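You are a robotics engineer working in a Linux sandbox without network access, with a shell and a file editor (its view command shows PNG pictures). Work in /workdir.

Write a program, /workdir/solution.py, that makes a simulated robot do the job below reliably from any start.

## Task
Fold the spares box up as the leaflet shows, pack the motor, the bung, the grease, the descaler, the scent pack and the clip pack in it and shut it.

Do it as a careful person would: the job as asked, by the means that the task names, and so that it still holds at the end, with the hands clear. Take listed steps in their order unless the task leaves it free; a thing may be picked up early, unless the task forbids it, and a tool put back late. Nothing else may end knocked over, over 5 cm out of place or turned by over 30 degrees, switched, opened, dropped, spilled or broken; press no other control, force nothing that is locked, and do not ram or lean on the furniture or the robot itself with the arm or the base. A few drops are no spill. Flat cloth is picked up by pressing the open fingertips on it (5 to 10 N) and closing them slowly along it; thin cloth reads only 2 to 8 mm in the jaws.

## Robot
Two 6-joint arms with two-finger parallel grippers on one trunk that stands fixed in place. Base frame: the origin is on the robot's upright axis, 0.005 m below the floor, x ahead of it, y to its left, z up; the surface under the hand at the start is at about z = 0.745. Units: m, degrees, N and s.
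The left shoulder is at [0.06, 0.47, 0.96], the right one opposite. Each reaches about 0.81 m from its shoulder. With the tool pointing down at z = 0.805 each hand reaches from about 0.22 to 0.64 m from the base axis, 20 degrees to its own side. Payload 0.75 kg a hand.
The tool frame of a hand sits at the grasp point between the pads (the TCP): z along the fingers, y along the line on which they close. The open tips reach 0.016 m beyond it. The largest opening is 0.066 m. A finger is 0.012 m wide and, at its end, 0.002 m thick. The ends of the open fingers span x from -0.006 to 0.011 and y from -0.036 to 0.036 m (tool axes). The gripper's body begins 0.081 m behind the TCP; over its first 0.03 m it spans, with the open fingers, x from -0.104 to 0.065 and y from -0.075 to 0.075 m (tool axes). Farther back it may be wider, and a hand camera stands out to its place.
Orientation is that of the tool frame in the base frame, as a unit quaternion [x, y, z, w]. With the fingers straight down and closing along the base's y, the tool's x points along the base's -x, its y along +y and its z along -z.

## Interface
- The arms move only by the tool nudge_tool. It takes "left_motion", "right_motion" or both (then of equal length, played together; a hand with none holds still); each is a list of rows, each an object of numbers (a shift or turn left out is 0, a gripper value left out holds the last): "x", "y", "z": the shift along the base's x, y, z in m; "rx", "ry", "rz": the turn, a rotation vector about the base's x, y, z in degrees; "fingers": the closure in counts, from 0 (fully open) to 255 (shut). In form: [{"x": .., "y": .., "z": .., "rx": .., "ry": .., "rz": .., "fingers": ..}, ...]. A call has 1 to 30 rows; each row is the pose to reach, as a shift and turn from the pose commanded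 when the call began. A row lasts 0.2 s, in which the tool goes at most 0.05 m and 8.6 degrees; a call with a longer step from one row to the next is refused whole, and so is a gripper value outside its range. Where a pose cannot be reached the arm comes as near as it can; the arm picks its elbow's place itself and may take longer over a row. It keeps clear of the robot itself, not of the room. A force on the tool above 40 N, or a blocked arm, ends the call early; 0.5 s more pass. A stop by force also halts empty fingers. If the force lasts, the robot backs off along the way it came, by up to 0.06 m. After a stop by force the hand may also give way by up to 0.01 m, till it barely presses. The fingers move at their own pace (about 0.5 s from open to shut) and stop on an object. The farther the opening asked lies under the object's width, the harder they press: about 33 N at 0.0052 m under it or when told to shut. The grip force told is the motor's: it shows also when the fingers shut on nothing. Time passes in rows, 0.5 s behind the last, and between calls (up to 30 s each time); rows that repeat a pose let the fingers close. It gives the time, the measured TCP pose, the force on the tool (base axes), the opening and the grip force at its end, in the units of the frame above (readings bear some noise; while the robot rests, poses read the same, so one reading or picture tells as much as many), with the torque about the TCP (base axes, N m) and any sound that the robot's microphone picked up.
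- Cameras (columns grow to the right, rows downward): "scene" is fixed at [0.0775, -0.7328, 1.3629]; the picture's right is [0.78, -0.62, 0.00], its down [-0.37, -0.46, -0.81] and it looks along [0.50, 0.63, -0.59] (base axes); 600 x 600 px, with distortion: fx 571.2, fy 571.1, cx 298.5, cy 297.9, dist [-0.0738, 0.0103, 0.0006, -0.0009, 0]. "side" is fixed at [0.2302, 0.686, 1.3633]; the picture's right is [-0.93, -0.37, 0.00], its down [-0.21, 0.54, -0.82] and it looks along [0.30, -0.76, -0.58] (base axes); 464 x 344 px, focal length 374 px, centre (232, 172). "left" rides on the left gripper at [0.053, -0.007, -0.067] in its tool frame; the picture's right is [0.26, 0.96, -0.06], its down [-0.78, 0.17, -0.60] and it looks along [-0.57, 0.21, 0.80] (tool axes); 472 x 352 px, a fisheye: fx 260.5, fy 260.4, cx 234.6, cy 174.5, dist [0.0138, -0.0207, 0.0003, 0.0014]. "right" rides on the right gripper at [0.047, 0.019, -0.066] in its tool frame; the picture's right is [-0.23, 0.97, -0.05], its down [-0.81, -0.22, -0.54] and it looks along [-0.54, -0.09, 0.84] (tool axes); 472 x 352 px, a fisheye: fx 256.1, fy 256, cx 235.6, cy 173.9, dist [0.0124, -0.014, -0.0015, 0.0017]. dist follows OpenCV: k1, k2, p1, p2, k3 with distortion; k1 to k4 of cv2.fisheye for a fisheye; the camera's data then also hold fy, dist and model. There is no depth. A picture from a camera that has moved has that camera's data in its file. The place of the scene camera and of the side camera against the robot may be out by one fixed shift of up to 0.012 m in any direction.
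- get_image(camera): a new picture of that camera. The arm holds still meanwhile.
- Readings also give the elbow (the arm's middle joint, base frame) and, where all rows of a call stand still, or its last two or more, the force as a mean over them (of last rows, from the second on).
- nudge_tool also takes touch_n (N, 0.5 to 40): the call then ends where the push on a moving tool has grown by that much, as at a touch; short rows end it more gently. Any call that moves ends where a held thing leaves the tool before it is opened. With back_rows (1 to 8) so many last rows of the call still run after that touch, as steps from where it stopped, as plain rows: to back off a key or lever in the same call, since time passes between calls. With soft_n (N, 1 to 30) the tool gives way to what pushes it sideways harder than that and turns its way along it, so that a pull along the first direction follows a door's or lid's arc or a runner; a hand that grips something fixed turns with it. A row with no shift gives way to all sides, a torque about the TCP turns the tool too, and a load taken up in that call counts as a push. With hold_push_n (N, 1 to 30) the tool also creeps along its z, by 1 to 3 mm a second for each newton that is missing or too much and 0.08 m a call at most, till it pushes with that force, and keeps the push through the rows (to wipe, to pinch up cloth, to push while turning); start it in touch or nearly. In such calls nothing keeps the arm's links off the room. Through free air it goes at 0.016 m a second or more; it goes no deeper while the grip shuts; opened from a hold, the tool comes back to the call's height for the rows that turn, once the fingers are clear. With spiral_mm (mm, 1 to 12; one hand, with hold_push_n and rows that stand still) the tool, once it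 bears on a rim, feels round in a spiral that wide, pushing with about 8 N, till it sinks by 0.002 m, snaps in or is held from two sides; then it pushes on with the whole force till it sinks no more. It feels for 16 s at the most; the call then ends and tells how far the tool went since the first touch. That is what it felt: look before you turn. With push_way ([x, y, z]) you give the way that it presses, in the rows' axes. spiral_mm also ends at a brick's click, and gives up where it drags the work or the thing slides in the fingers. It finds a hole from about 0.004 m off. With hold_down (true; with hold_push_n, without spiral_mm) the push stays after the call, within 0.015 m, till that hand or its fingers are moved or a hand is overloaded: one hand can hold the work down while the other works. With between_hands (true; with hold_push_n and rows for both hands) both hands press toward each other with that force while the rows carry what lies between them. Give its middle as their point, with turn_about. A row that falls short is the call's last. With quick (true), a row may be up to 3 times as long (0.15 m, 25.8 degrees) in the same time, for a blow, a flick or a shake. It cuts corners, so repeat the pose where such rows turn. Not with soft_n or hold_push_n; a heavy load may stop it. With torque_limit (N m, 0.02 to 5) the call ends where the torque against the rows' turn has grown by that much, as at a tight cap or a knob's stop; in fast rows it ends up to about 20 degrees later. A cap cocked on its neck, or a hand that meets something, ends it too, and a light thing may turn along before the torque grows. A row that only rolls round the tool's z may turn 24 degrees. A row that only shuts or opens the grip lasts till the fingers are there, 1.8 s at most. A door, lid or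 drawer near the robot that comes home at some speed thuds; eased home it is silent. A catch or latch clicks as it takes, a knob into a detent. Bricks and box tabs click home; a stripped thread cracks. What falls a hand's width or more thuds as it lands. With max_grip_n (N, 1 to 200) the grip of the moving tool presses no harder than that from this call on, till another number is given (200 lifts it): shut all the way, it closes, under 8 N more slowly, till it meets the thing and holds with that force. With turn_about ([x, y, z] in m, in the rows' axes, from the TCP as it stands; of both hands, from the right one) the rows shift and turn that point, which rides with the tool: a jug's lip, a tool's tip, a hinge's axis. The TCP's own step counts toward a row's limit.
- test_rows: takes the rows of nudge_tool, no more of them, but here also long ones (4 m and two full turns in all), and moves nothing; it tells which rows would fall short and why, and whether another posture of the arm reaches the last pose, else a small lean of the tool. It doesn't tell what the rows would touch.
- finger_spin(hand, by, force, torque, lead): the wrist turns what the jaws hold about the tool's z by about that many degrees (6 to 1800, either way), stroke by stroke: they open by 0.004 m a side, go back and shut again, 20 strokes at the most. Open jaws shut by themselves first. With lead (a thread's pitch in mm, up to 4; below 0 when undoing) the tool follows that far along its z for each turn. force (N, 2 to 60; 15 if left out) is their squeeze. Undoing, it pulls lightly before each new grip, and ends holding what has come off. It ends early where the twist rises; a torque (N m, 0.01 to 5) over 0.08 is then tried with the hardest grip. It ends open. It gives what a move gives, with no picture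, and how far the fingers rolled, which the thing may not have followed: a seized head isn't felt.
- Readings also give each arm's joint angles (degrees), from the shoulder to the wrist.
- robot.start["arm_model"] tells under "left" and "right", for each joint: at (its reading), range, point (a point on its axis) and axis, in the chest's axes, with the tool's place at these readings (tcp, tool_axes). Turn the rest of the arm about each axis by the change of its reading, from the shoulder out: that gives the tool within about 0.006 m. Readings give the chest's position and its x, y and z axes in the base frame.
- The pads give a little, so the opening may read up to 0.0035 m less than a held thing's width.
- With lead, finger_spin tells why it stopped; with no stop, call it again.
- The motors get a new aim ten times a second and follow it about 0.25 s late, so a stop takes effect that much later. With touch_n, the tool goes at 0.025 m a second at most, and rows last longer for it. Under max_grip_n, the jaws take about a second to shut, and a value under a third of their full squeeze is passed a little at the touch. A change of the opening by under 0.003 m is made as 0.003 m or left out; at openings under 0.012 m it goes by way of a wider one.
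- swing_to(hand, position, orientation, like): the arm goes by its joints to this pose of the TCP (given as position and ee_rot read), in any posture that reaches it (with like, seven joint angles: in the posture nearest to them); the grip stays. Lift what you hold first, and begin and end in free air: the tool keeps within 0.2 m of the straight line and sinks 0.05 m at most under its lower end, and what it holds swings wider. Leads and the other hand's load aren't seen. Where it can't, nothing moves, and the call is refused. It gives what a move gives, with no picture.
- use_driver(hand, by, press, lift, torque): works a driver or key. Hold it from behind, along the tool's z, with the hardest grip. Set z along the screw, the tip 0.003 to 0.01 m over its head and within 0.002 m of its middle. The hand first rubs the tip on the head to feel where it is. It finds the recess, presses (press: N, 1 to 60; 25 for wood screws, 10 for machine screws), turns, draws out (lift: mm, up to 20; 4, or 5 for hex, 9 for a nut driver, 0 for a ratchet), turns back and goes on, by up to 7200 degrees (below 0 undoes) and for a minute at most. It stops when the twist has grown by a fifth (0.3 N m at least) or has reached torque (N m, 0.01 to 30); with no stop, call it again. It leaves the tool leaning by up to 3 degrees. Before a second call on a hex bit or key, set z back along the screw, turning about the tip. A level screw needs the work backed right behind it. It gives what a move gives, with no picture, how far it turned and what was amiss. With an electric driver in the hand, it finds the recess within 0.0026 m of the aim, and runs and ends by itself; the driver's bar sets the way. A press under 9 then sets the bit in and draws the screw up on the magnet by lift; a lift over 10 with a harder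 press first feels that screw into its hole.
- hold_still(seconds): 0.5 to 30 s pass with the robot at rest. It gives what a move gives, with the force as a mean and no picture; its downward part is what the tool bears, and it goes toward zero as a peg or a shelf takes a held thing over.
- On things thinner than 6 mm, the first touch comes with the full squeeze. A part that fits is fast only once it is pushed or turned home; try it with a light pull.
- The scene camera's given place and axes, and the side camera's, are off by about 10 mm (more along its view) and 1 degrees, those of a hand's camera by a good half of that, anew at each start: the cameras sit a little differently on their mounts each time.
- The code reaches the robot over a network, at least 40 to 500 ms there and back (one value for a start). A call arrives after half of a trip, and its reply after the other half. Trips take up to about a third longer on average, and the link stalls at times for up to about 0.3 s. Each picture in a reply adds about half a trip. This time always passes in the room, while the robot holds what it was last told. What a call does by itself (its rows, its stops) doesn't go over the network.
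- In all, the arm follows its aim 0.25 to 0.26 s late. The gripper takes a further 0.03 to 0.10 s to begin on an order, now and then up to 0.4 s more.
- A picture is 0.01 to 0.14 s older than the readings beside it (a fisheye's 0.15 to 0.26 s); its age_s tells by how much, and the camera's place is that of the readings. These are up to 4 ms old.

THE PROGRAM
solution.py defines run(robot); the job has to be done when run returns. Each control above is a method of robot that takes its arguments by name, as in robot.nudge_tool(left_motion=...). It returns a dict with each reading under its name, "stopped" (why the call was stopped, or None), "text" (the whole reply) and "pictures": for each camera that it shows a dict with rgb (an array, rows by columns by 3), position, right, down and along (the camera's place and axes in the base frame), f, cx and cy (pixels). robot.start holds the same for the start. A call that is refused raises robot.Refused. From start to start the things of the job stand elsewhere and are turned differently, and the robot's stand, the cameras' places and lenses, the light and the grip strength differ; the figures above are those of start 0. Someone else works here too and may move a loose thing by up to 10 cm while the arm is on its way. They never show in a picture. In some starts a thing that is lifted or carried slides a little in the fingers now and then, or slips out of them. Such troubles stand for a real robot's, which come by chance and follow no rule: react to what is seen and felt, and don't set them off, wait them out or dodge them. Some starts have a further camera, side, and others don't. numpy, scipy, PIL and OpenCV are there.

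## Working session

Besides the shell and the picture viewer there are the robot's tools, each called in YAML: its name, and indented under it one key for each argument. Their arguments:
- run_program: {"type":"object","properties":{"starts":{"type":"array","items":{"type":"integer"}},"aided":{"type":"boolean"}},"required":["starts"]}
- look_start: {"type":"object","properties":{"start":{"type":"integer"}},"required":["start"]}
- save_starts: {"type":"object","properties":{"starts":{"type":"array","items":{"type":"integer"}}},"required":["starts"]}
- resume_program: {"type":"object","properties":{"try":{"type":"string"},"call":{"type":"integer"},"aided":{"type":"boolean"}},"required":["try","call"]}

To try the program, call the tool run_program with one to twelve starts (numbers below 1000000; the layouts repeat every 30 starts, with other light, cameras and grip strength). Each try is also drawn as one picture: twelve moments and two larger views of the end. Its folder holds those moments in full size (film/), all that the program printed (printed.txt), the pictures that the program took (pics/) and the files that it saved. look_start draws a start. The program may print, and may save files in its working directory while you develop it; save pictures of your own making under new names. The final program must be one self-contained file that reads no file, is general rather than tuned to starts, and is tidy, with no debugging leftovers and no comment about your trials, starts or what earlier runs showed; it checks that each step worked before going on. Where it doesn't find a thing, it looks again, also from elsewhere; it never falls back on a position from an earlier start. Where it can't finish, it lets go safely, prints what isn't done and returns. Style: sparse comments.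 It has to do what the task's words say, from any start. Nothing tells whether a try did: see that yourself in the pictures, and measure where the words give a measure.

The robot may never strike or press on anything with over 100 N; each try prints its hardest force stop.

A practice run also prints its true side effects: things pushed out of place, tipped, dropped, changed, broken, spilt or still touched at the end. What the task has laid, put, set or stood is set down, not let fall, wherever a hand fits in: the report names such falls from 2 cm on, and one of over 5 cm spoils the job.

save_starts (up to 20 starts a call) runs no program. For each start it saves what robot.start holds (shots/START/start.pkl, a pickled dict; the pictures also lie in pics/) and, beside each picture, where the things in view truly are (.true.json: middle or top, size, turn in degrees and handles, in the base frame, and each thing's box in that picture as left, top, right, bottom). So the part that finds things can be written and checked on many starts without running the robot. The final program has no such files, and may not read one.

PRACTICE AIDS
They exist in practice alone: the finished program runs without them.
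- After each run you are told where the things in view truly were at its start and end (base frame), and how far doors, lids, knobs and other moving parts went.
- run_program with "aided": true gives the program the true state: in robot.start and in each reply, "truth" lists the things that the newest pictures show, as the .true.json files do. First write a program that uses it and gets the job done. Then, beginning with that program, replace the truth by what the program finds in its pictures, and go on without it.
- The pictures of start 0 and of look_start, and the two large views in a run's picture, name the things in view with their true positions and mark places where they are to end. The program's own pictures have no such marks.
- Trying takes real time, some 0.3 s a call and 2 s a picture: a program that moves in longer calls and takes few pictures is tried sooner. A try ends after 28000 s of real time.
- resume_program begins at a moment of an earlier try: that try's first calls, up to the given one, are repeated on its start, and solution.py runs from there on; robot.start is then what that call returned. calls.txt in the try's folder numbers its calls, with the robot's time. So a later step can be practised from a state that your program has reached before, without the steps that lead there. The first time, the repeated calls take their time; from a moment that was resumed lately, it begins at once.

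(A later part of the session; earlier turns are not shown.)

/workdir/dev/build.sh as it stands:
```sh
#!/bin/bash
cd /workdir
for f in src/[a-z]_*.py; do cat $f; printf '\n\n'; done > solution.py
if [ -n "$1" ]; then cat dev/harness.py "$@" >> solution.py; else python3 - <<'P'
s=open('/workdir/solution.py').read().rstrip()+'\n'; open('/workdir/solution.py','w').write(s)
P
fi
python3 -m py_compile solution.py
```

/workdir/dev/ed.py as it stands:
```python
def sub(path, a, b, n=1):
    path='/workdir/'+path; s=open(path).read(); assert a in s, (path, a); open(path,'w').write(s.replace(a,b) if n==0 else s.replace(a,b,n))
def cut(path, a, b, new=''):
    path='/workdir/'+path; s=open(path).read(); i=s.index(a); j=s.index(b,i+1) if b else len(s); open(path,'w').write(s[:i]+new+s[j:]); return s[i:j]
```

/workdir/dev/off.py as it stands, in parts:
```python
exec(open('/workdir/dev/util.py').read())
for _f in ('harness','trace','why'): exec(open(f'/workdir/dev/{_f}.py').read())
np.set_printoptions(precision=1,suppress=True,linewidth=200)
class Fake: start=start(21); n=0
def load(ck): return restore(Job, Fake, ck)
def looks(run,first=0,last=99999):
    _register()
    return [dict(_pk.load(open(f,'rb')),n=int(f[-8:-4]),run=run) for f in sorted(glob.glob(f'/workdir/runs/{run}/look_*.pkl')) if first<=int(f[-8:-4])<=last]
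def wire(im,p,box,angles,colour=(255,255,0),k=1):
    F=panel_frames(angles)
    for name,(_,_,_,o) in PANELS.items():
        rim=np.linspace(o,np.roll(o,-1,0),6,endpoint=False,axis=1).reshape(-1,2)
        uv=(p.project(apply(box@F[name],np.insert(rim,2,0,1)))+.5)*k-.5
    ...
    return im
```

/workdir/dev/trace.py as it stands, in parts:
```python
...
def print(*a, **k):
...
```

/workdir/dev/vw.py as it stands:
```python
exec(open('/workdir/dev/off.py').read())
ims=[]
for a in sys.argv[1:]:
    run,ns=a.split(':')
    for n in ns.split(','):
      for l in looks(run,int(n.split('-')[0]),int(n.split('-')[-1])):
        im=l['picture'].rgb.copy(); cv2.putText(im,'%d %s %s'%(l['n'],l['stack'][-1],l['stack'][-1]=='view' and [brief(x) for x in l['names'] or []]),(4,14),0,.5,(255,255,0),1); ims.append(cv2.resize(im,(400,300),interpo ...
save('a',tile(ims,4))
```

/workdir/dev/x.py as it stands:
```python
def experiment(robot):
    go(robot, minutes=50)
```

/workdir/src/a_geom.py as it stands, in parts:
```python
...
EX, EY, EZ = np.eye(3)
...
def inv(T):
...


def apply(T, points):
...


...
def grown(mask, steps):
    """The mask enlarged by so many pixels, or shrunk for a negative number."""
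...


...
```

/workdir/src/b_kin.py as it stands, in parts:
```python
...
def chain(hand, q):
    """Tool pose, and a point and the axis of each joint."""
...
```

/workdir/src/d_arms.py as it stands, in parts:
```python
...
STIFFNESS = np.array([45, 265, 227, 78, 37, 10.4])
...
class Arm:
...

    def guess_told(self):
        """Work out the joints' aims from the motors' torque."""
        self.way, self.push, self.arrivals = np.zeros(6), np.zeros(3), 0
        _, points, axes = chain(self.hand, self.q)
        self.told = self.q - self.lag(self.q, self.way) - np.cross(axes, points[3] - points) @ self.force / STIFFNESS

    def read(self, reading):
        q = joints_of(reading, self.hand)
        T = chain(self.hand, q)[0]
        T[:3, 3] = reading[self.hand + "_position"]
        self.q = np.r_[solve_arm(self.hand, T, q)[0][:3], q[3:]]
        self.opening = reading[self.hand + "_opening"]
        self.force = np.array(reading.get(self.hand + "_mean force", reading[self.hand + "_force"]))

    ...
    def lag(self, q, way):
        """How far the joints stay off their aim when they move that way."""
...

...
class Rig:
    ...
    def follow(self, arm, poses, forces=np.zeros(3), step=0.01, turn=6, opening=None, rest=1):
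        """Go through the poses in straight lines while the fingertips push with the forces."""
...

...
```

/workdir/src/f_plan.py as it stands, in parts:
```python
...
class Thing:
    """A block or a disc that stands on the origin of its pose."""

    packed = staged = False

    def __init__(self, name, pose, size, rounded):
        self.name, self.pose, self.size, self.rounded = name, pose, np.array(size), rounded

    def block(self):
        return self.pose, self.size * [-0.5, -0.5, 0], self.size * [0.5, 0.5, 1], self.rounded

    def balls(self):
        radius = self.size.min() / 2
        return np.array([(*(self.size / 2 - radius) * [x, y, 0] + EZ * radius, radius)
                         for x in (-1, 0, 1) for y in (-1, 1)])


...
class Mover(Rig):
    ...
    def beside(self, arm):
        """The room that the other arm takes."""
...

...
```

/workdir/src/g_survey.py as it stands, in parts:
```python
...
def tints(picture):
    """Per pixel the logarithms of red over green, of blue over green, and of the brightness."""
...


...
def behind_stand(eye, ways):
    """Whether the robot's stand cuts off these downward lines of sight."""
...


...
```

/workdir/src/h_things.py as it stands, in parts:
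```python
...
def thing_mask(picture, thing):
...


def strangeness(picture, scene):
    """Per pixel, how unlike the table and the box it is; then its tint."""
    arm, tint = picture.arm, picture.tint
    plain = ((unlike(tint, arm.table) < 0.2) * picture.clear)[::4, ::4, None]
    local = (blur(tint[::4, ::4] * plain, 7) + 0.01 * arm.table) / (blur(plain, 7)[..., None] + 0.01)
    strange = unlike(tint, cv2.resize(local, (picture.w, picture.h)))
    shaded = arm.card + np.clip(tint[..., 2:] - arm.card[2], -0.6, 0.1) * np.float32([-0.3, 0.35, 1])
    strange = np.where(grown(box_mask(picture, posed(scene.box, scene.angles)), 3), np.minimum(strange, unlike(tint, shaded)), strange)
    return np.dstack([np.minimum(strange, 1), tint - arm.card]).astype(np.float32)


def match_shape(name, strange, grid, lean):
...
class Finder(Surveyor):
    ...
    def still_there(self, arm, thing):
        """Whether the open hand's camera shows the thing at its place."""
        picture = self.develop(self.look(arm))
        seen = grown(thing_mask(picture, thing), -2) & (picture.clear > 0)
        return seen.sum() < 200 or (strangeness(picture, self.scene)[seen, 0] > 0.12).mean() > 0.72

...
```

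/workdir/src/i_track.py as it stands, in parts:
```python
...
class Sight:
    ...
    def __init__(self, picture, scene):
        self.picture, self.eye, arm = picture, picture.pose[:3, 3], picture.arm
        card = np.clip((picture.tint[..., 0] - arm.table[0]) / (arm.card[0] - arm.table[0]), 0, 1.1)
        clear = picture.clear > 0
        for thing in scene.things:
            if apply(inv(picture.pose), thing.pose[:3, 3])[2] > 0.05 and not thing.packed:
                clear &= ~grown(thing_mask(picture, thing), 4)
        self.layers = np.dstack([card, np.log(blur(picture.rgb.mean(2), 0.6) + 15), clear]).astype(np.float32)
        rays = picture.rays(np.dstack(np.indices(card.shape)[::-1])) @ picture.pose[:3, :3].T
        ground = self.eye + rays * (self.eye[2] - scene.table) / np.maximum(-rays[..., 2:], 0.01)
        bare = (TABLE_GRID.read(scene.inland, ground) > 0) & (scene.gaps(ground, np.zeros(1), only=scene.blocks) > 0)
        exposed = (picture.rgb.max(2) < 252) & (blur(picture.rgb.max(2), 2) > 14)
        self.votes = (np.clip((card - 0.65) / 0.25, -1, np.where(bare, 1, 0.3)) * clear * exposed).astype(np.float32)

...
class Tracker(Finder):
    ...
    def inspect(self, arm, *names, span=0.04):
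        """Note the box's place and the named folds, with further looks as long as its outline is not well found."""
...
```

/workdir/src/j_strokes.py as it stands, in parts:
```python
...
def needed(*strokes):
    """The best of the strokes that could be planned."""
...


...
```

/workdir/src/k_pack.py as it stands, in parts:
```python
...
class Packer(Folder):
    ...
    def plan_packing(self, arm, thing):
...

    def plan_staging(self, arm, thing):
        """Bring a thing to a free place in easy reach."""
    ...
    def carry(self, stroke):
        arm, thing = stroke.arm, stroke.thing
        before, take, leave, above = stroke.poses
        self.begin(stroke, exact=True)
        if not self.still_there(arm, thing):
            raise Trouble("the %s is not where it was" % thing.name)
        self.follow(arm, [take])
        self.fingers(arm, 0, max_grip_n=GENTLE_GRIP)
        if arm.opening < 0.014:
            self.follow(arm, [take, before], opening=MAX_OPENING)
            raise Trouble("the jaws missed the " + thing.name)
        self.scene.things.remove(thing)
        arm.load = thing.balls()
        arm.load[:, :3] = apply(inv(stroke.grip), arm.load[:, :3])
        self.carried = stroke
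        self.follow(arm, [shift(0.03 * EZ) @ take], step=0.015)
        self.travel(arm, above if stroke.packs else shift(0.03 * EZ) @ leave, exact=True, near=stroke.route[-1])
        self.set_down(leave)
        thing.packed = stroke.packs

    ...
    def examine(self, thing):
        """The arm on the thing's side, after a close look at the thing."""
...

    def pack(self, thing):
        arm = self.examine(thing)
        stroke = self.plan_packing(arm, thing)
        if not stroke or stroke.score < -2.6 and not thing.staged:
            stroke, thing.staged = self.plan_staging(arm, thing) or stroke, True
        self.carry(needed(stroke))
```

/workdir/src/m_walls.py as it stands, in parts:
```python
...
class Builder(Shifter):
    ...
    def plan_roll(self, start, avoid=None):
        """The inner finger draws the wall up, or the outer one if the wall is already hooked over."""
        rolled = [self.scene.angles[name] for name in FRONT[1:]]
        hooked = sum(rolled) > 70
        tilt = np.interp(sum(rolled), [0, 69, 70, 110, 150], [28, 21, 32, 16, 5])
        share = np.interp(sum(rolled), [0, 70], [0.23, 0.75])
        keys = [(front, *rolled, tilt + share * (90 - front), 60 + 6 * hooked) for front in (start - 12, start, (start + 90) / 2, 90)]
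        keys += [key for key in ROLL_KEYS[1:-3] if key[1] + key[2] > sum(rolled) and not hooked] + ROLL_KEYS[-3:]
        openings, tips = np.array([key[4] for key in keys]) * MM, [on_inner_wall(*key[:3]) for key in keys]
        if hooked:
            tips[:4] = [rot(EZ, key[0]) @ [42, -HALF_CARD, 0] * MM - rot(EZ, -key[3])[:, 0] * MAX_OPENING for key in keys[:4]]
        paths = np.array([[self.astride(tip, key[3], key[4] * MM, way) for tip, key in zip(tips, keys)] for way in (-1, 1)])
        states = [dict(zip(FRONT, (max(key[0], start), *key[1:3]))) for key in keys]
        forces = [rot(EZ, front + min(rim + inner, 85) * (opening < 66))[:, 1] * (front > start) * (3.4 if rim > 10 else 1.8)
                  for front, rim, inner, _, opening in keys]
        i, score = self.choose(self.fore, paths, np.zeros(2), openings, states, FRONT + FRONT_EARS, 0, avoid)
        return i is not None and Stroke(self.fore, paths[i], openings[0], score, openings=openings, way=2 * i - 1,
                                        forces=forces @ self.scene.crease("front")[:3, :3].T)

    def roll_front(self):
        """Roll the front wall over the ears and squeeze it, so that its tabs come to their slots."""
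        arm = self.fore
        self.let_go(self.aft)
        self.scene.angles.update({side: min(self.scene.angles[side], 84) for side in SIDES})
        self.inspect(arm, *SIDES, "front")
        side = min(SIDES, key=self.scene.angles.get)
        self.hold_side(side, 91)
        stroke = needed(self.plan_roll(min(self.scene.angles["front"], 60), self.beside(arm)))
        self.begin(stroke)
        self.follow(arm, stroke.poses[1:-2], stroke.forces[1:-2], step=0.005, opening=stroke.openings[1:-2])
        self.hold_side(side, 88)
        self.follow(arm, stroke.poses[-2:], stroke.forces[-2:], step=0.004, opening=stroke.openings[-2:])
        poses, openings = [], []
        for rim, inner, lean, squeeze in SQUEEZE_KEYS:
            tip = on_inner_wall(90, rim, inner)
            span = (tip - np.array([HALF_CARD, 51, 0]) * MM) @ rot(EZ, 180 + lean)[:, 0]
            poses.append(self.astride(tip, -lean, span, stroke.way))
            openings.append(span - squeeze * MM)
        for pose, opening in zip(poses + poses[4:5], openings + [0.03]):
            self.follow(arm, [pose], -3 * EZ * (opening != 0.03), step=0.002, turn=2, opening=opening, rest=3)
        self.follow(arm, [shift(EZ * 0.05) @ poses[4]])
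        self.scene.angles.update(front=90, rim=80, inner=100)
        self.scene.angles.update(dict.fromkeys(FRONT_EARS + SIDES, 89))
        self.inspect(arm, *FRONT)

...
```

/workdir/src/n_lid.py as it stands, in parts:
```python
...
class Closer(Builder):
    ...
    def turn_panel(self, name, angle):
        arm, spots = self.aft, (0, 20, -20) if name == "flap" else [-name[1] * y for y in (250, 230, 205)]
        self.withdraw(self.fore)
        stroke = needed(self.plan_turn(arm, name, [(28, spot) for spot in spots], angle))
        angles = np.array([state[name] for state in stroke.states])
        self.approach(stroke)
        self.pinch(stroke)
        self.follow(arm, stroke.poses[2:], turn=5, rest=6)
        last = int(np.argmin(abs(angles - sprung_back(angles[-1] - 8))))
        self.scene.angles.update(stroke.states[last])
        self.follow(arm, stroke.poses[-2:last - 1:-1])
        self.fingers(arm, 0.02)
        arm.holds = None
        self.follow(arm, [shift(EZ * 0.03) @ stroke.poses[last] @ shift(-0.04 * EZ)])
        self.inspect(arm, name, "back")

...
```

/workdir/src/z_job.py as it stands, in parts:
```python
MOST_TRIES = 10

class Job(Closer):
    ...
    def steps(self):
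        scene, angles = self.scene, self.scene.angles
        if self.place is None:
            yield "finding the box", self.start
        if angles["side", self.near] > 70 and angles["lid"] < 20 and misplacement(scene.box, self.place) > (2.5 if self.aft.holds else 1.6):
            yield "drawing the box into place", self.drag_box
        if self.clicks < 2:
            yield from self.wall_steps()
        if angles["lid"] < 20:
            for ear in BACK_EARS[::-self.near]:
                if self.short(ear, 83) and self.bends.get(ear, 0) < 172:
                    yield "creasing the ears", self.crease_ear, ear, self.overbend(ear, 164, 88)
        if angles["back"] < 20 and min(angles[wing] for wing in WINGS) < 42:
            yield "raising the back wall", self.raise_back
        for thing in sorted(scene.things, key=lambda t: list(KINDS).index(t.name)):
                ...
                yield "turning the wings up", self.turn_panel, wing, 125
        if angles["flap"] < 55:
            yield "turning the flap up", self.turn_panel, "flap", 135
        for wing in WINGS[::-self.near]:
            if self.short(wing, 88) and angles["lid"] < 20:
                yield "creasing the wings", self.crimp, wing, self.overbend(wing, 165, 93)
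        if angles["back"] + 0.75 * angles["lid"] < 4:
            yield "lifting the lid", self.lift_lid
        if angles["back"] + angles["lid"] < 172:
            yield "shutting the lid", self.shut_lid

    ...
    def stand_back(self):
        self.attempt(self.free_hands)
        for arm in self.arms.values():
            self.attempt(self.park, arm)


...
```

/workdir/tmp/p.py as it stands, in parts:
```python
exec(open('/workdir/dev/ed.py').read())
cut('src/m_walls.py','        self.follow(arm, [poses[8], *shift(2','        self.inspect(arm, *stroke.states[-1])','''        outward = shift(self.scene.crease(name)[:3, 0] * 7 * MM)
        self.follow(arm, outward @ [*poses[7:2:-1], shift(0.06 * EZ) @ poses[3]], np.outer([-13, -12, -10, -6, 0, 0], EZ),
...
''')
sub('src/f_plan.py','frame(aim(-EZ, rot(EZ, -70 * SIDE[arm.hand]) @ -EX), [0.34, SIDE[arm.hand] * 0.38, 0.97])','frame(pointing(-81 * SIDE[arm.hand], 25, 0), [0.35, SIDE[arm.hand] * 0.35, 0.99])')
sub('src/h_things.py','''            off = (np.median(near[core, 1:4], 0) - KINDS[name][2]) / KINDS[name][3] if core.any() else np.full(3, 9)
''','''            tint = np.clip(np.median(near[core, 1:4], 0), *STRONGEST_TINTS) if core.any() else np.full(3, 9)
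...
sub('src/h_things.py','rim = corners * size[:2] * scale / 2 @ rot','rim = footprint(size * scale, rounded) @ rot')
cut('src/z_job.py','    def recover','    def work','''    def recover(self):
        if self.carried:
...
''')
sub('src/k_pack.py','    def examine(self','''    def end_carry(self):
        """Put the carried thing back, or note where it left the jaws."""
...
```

```bash
cd /workdir && export OMP_NUM_THREADS=1 && cp -r src src_old4 && python3 - <<'E'
exec(open('dev/ed.py').read())
sub('src/h_things.py','.mean() > 0.72','.mean() > 0.5')
cut('src/d_arms.py','    def guess_told','    def read(','''    def guess_told(self, halted=False):
        """Work out the joints' aims from the motors' torque; after a stop they merely bear the arm's weight."""
        self.way, self.push, self.arrivals = np.zeros(6), np.zeros(3), 0
        _, points, axes = chain(self.hand, self.q)
        sag = self.lag(self.q, self.way)
        self.told = self.q - (0.8 * sag if halted else sag + np.cross(axes, points[3] - points) @ self.force / STIFFNESS)

''')
sub('src/d_arms.py','''            for arm in self.arms.values():
                arm.guess_told()
            if stops''','''            for arm in self.arms.values():
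                arm.guess_told(halted=why == self.reply["stopped"])
            if stops''')
sub('src/i_track.py','''        clear = picture.clear > 0
''','''        rays = picture.rays(np.dstack(np.indices(card.shape)[::-1])) @ picture.pose[:3, :3].T
        clear = (picture.clear > 0) & ~behind_stand(self.eye, rays)
''')
sub('src/i_track.py','''astype(np.float32)
        rays = picture.rays(np.dstack(np.indices(card.shape)[::-1])) @ picture.pose[:3, :3].T
''','''astype(np.float32)
''')
sub('src/m_walls.py','''        keys = [(front, *rolled, tilt + share * (90 - front), 60 + 6 * hooked) for front in (start - 12, start, (start + 90) / 2, 90)]
''','''        keys = [(front, *rolled, tilt + share * (90 - front), 66 if hooked else np.interp(front, [18, 31], [28, 60]))
                for front in (start - 12, start, (start + 90) / 2, 90)]
''')
sub('src/m_walls.py','''        for pose, opening in zip(poses + poses[4:5], openings + [0.03]):
            self.follow(arm, [pose], -3 * EZ * (opening != 0.03), step=0.002, turn=2, opening=opening, rest=3)
''','''        for press in (3, 6):
            for pose, opening in zip(poses, openings):
                self.follow(arm, [pose], -press * EZ, step=0.002, turn=2, opening=opening, rest=3)
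            if arm.opening < 0.013:
                break
        self.follow(arm, poses[4:5], step=0.002, turn=2, opening=0.03, rest=3)
''')
sub('src/n_lid.py','self.inspect(arm, name, "back")','self.inspect(arm, name, "back", "lid")')
sub('src/z_job.py','MOST_TRIES = 10','MOST_TRIES = 14')
E
grep -n "stopped" src/*.py; dev/build.sh dev/trace.py dev/x.py; head -c 600 dev/util.py
cat > tmp/t.py <<'E'
exec(open('/workdir/dev/off.py').read())
job=load('067_start37/ck_481.pkl')
for s in (30,33,36,38,40,44):
    print(s, job.plan_roll(s, job.beside(job.fore)).score)
print('stopped' in Fake.start)
E
python3 tmp/t.py
```

```text
src/d_arms.py:182:                why = self.reply["stopped"]
src/d_arms.py:196:                arm.guess_told(halted=why == self.reply["stopped"])
import sys,json,glob,pickle,os
sys.path.insert(0,'/workdir/src')
for _f in sorted(glob.glob('/workdir/src/[a-z]_*.py')):
    exec(compile(open(_f).read(),_f,'exec'))
np.set_printoptions(precision=3,suppress=True,linewidth=200)
def truth(i):
    d={}
    for f in glob.glob(f'/workdir/shots/{i}/pics/*.true.json'):
        for t in json.load(open(f))['things']:
            t.pop('box',None); d[t['name']]=t
    return d
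def start(i): return pickle.load(open(f'/workdir/shots/{i}/start.pkl','rb'))
def true_box(d):
    b=d['spares box']
    return frame(rot(EZ,b['yaw']),b['centre'])
def loadpic(path)30 -0.19476404915878187
33 -0.18854930476671966
36 -0.1823144494485699
38 -0.178150668155717
40 -0.173984113494349
44 -0.1652662140164448
True
```

```bash
cd /workdir && export OMP_NUM_THREADS=1 && python3 dev/vw.py 067_start55:700-735 067_start31:640-690 && ls runs/067_start31/look_06* | tr '\n' ' '
```

```text
runs/067_start31/look_0612.pkl runs/067_start31/look_0615.pkl runs/067_start31/look_0631.pkl runs/067_start31/look_0640.pkl runs/067_start31/look_0643.pkl runs/067_start31/look_0651.pkl runs/067_start31/look_0653.pkl runs/067_start31/look_0662.pkl runs/067_start31/look_0664.pkl runs/067_start31/look_0671.pkl runs/067_start31/look_0673.pkl runs/067_start31/look_0680.pkl runs/067_start31/look_0682.pkl runs/067_start31/look_0692.pkl runs/067_start31/look_0695.pkl 
```

View /workdir/tmp/a.png

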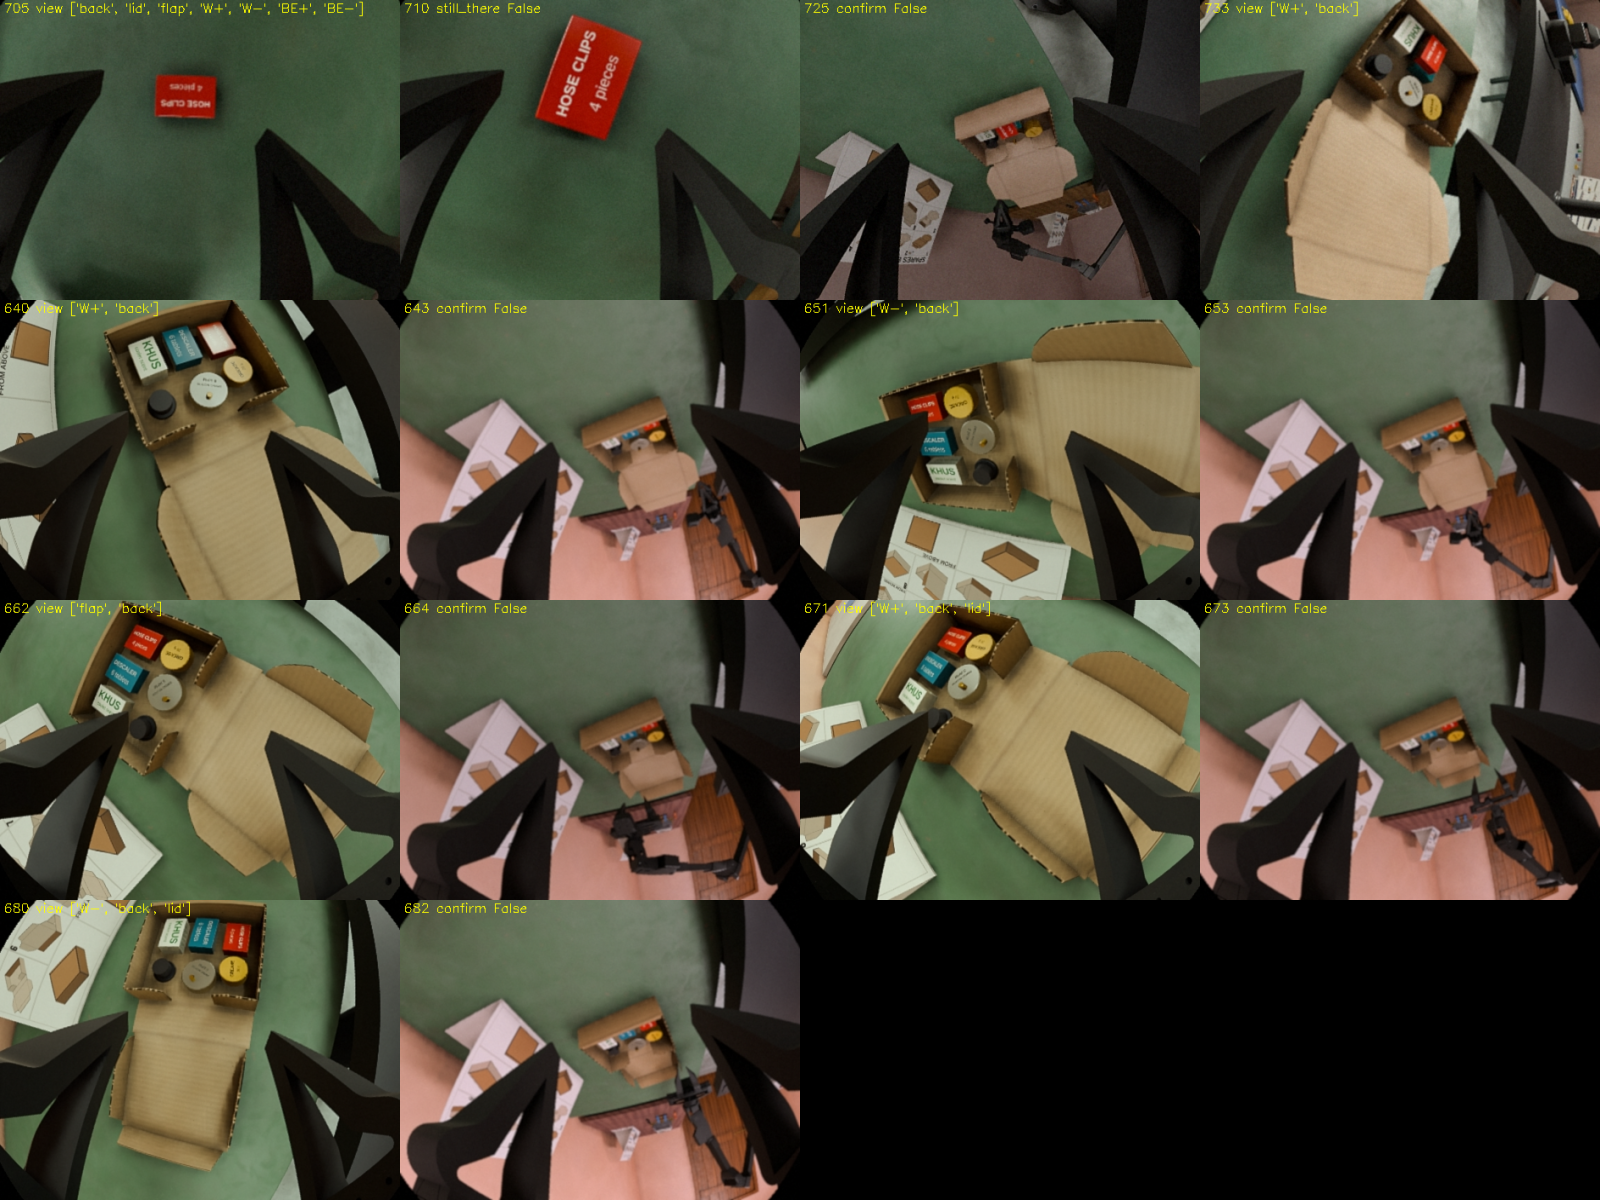

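```bash
cd /workdir && export OMP_NUM_THREADS=1 && cat > tmp/t.py <<'E'
exec(open('/workdir/dev/off.py').read())
for run in sorted(glob.glob('runs/06[567]*')):
    run=run[5:]; L=[l for l in looks(run,430) if l['stack'][-1]=='view' and 'inspect' in l['stack']]
    full=[l for l in L if sum(t.packed for t in l['scene'].things)==6 and l['scene'].angles['lid']<20]
    if not full: continue
    empty=[l for l in L if sum(t.packed for t in l['scene'].things)==0][-1:]
    for l in empty+full[:1]+full[3:5]:
        p=l['picture']; p.tint=tints(p); p.clear=p.arm.clear.astype(np.float32); sc=l['scene']; S=strangeness(p,sc); out=[]
        for t in sorted(full[0]['scene'].things,key=lambda t:t.name):
            t2=Thing(t.name,sc.box@inv(full[0]['scene'].box)@t.pose,t.size,t.rounded)
            seen=grown(thing_mask(p,t2),-2)&(p.clear>0); out.append('%s %.2f'%(t.name[:3],(S[seen,0]>.12).mean()) if seen.sum()>200 else '-')
        print(run,l['n'],'EMPTY' if any(l is e for e in empty) else '     ',*out)
E
python3 tmp/t.py
```

```text
065_start16 704       bun 1.00 - des 0.99 gre 0.69 mot 0.94 sce 1.00
065_start16 746       bun 0.99 cli 0.98 des 0.97 gre 0.56 mot 0.95 sce 1.00
065_start16 760       bun 1.00 cli 1.00 des 0.95 gre 1.00 mot 0.78 -
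066_start11 543 EMPTY bun 0.00 cli 0.11 des 0.02 gre 0.07 mot 0.00 sce 0.06
066_start11 672       bun 1.00 cli 1.00 des 1.00 gre 0.80 mot 0.94 sce 0.95
066_start11 708       bun 1.00 cli 1.00 des 1.00 gre 1.00 mot 0.97 sce 0.93
066_start11 720       bun 0.93 cli 0.97 des 0.98 gre 0.61 mot 0.88 sce 0.84
066_start2 444 EMPTY bun 0.00 cli 0.13 des 0.20 gre 0.13 mot 0.00 sce 0.70
066_start2 609       bun 1.00 cli 1.00 des 1.00 gre 0.96 mot 0.96 sce 0.94
066_start2 646       bun 1.00 - des 1.00 gre 0.87 mot 0.99 sce 0.92
066_start2 660       bun 0.98 - - gre 1.00 mot 0.90 -
067_start31 512 EMPTY bun 0.00 cli 0.23 des 0.16 gre 0.02 mot 0.00 sce 0.46
067_start31 640       bun 1.00 cli 1.00 des 1.00 gre 0.25 mot 0.96 sce 0.89
067_start31 671       bun 0.92 cli 1.00 des 1.00 gre 0.96 mot 0.93 sce 0.93
067_start31 680       bun 1.00 cli 1.00 des 1.00 gre 1.00 mot 0.90 sce 0.96
067_start47 531 EMPTY bun 0.00 cli 0.42 des 0.37 gre 0.26 mot 0.00 sce 0.59
067_start47 678       bun 1.00 cli 1.00 des 1.00 gre 0.59 mot 0.93 sce 0.92
067_start47 710       bun 1.00 cli 1.00 des 0.99 - mot 0.66 sce 0.89
067_start47 720       bun 0.96 cli 1.00 des 1.00 gre 1.00 mot 0.91 sce 0.82
067_start53 481 EMPTY bun 0.00 cli 0.07 des 0.18 gre 0.05 mot 0.00 sce 0.40
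067_start53 636       bun 0.99 cli 0.49 des 0.52 gre 0.33 mot 0.48 sce 0.42
067_start53 668       bun 1.00 cli 1.00 des 0.81 gre 1.00 mot 0.62 sce 0.32
067_start53 678       bun 0.99 cli 0.99 des 0.93 gre 0.26 mot 0.24 sce 0.38
067_start55 559 EMPTY bun 0.03 cli 0.74 des 0.46 gre 0.34 mot 0.00 sce 0.80
067_start55 733       bun 1.00 cli 1.00 des 1.00 gre 1.00 mot 0.98 sce 0.93
067_start55 764       bun 1.00 cli 1.00 des 1.00 gre 0.44 mot 0.97 sce 0.93
067_start55 774       bun 1.00 cli 1.00 des 1.00 gre 1.00 mot 0.97 sce 0.91
```

```bash
cd /workdir && export OMP_NUM_THREADS=1 && tail -9 runs/067_start53/trace.txt | cut -c1-150; python3 dev/vw.py 067_start53:636,647,658,668,678,689-720
```

```text
#592 search  [396 2 -1]
#607 pack grease L-0.2 [396 2 -1]
#625 turn_panel W+ 125 L-1.1 f0.74 [395 4 -2] W+=59
#636 turn_panel W- 125 L-1.9 f0.70 [394 4 -2] BE-=94 W-=53
#646 turn_panel flap 135 L-0.2 f0.72 [395 5 -1] back=17 flap=68
#657 crimp W+ 165 L-0.2 f0.78 [397 5 -2] back=0 W+=92
#668 crimp W- 165 L-0.0 [402 3 -3] W-=90
#678 lift_lid  L-1.0 [402 4 -3] back=14
#690 shut_lid  L-0.3 f0.88 [397 -1 -2] back=88 lid=91 flap=88
```

View /workdir/tmp/a.png

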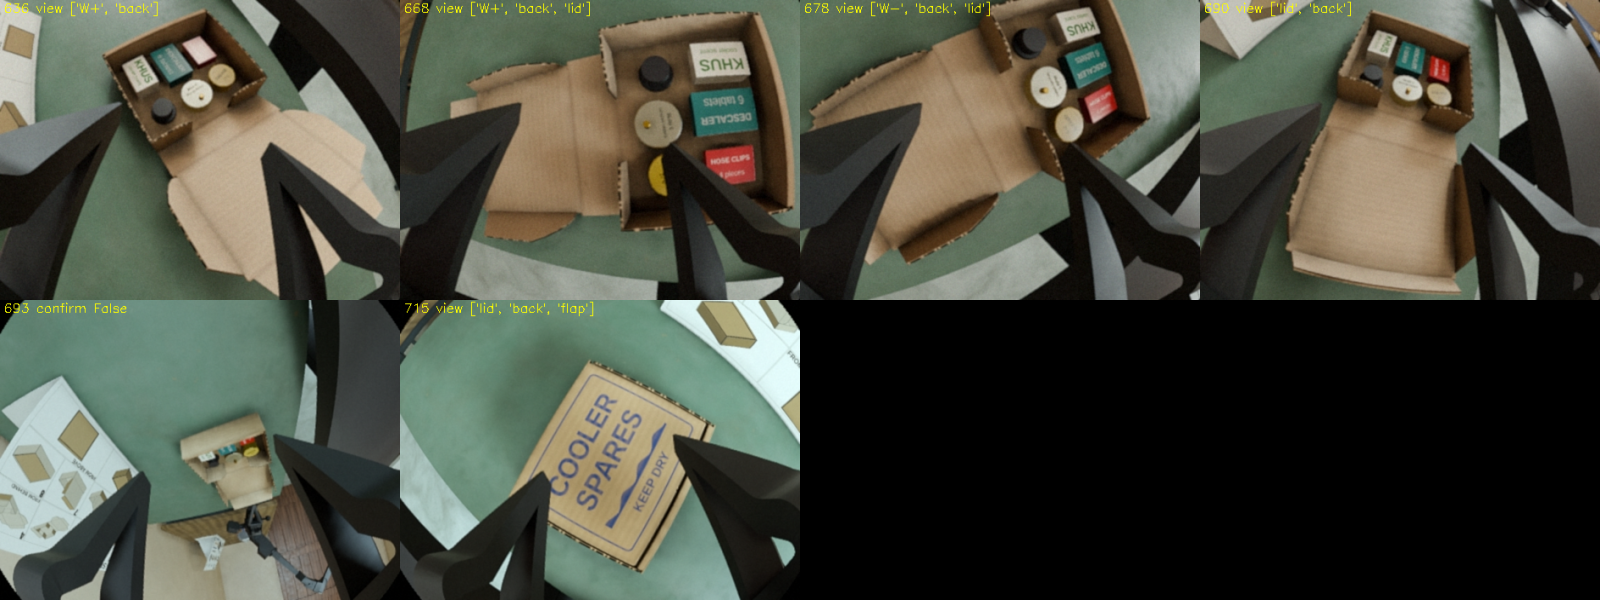

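```bash
cd /workdir && export OMP_NUM_THREADS=1 && python3 - <<'E'
exec(open('dev/ed.py').read())
sub('src/f_plan.py','packed = staged = False','packed = staged = doubted = False')
sub('src/k_pack.py','''        if not self.still_there(arm, thing):
''','''        thing.doubted = not thing.doubted and not self.still_there(arm, thing)
        if thing.doubted:
''')
cut('src/k_pack.py','    def pack(self',None,'''    def pack(self, thing):
        arm = self.examine(thing)
        stroke = self.plan_packing(arm, thing)
        inside = (abs(apply(inv(self.scene.box), thing.pose[:3, 3])[:2]) < [0.075, 0.062]).all()
        if inside and (not stroke or self.tries["pack", thing] > 3):
            thing.packed = True
            return
        if not inside and (not stroke or stroke.score < -2.6 and not thing.staged):
            stroke, thing.staged = self.plan_staging(arm, thing) or stroke, True
        self.carry(needed(stroke))
''')
sub('src/z_job.py','''            yield "finding the box", self.start
''','''            yield "finding the box", self.start
        if angles["back"] + angles["lid"] > 172:
            return
''')
sub('src/z_job.py','''        if angles["back"] + angles["lid"] < 172:
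            yield "shutting the lid", self.shut_lid''','''        yield "shutting the lid", self.shut_lid''')
E
dev/build.sh dev/trace.py dev/x.py; (python3 dev/dry.py 3 9 & python3 dev/dry.py 14 28; wait) 2>&1 | cut -c1-600
```

```text
== 14 x400/400 miss 1: roll_front L-2.9 R-0.2; == 3 x400/400 miss 3: packclippack L-3.4; packclippack L-1.9; turn_panel(wing,1) L-1.6; crimp(wing,1) L-1.6; | 15 s cpu, 1152 s sim
== 28 x400/400 miss 7: push>6 R-2.1; | 16 s cpu, 1212 s sim
| 15 s cpu, 1228 s sim
== 9 x400/400 miss 7: | 17 s cpu, 1292 s sim
```

```bash
cd /workdir && sed -i 's/minutes=50/minutes=80/' dev/x.py && dev/build.sh dev/trace.py dev/x.py
```

```text
(no output)
```

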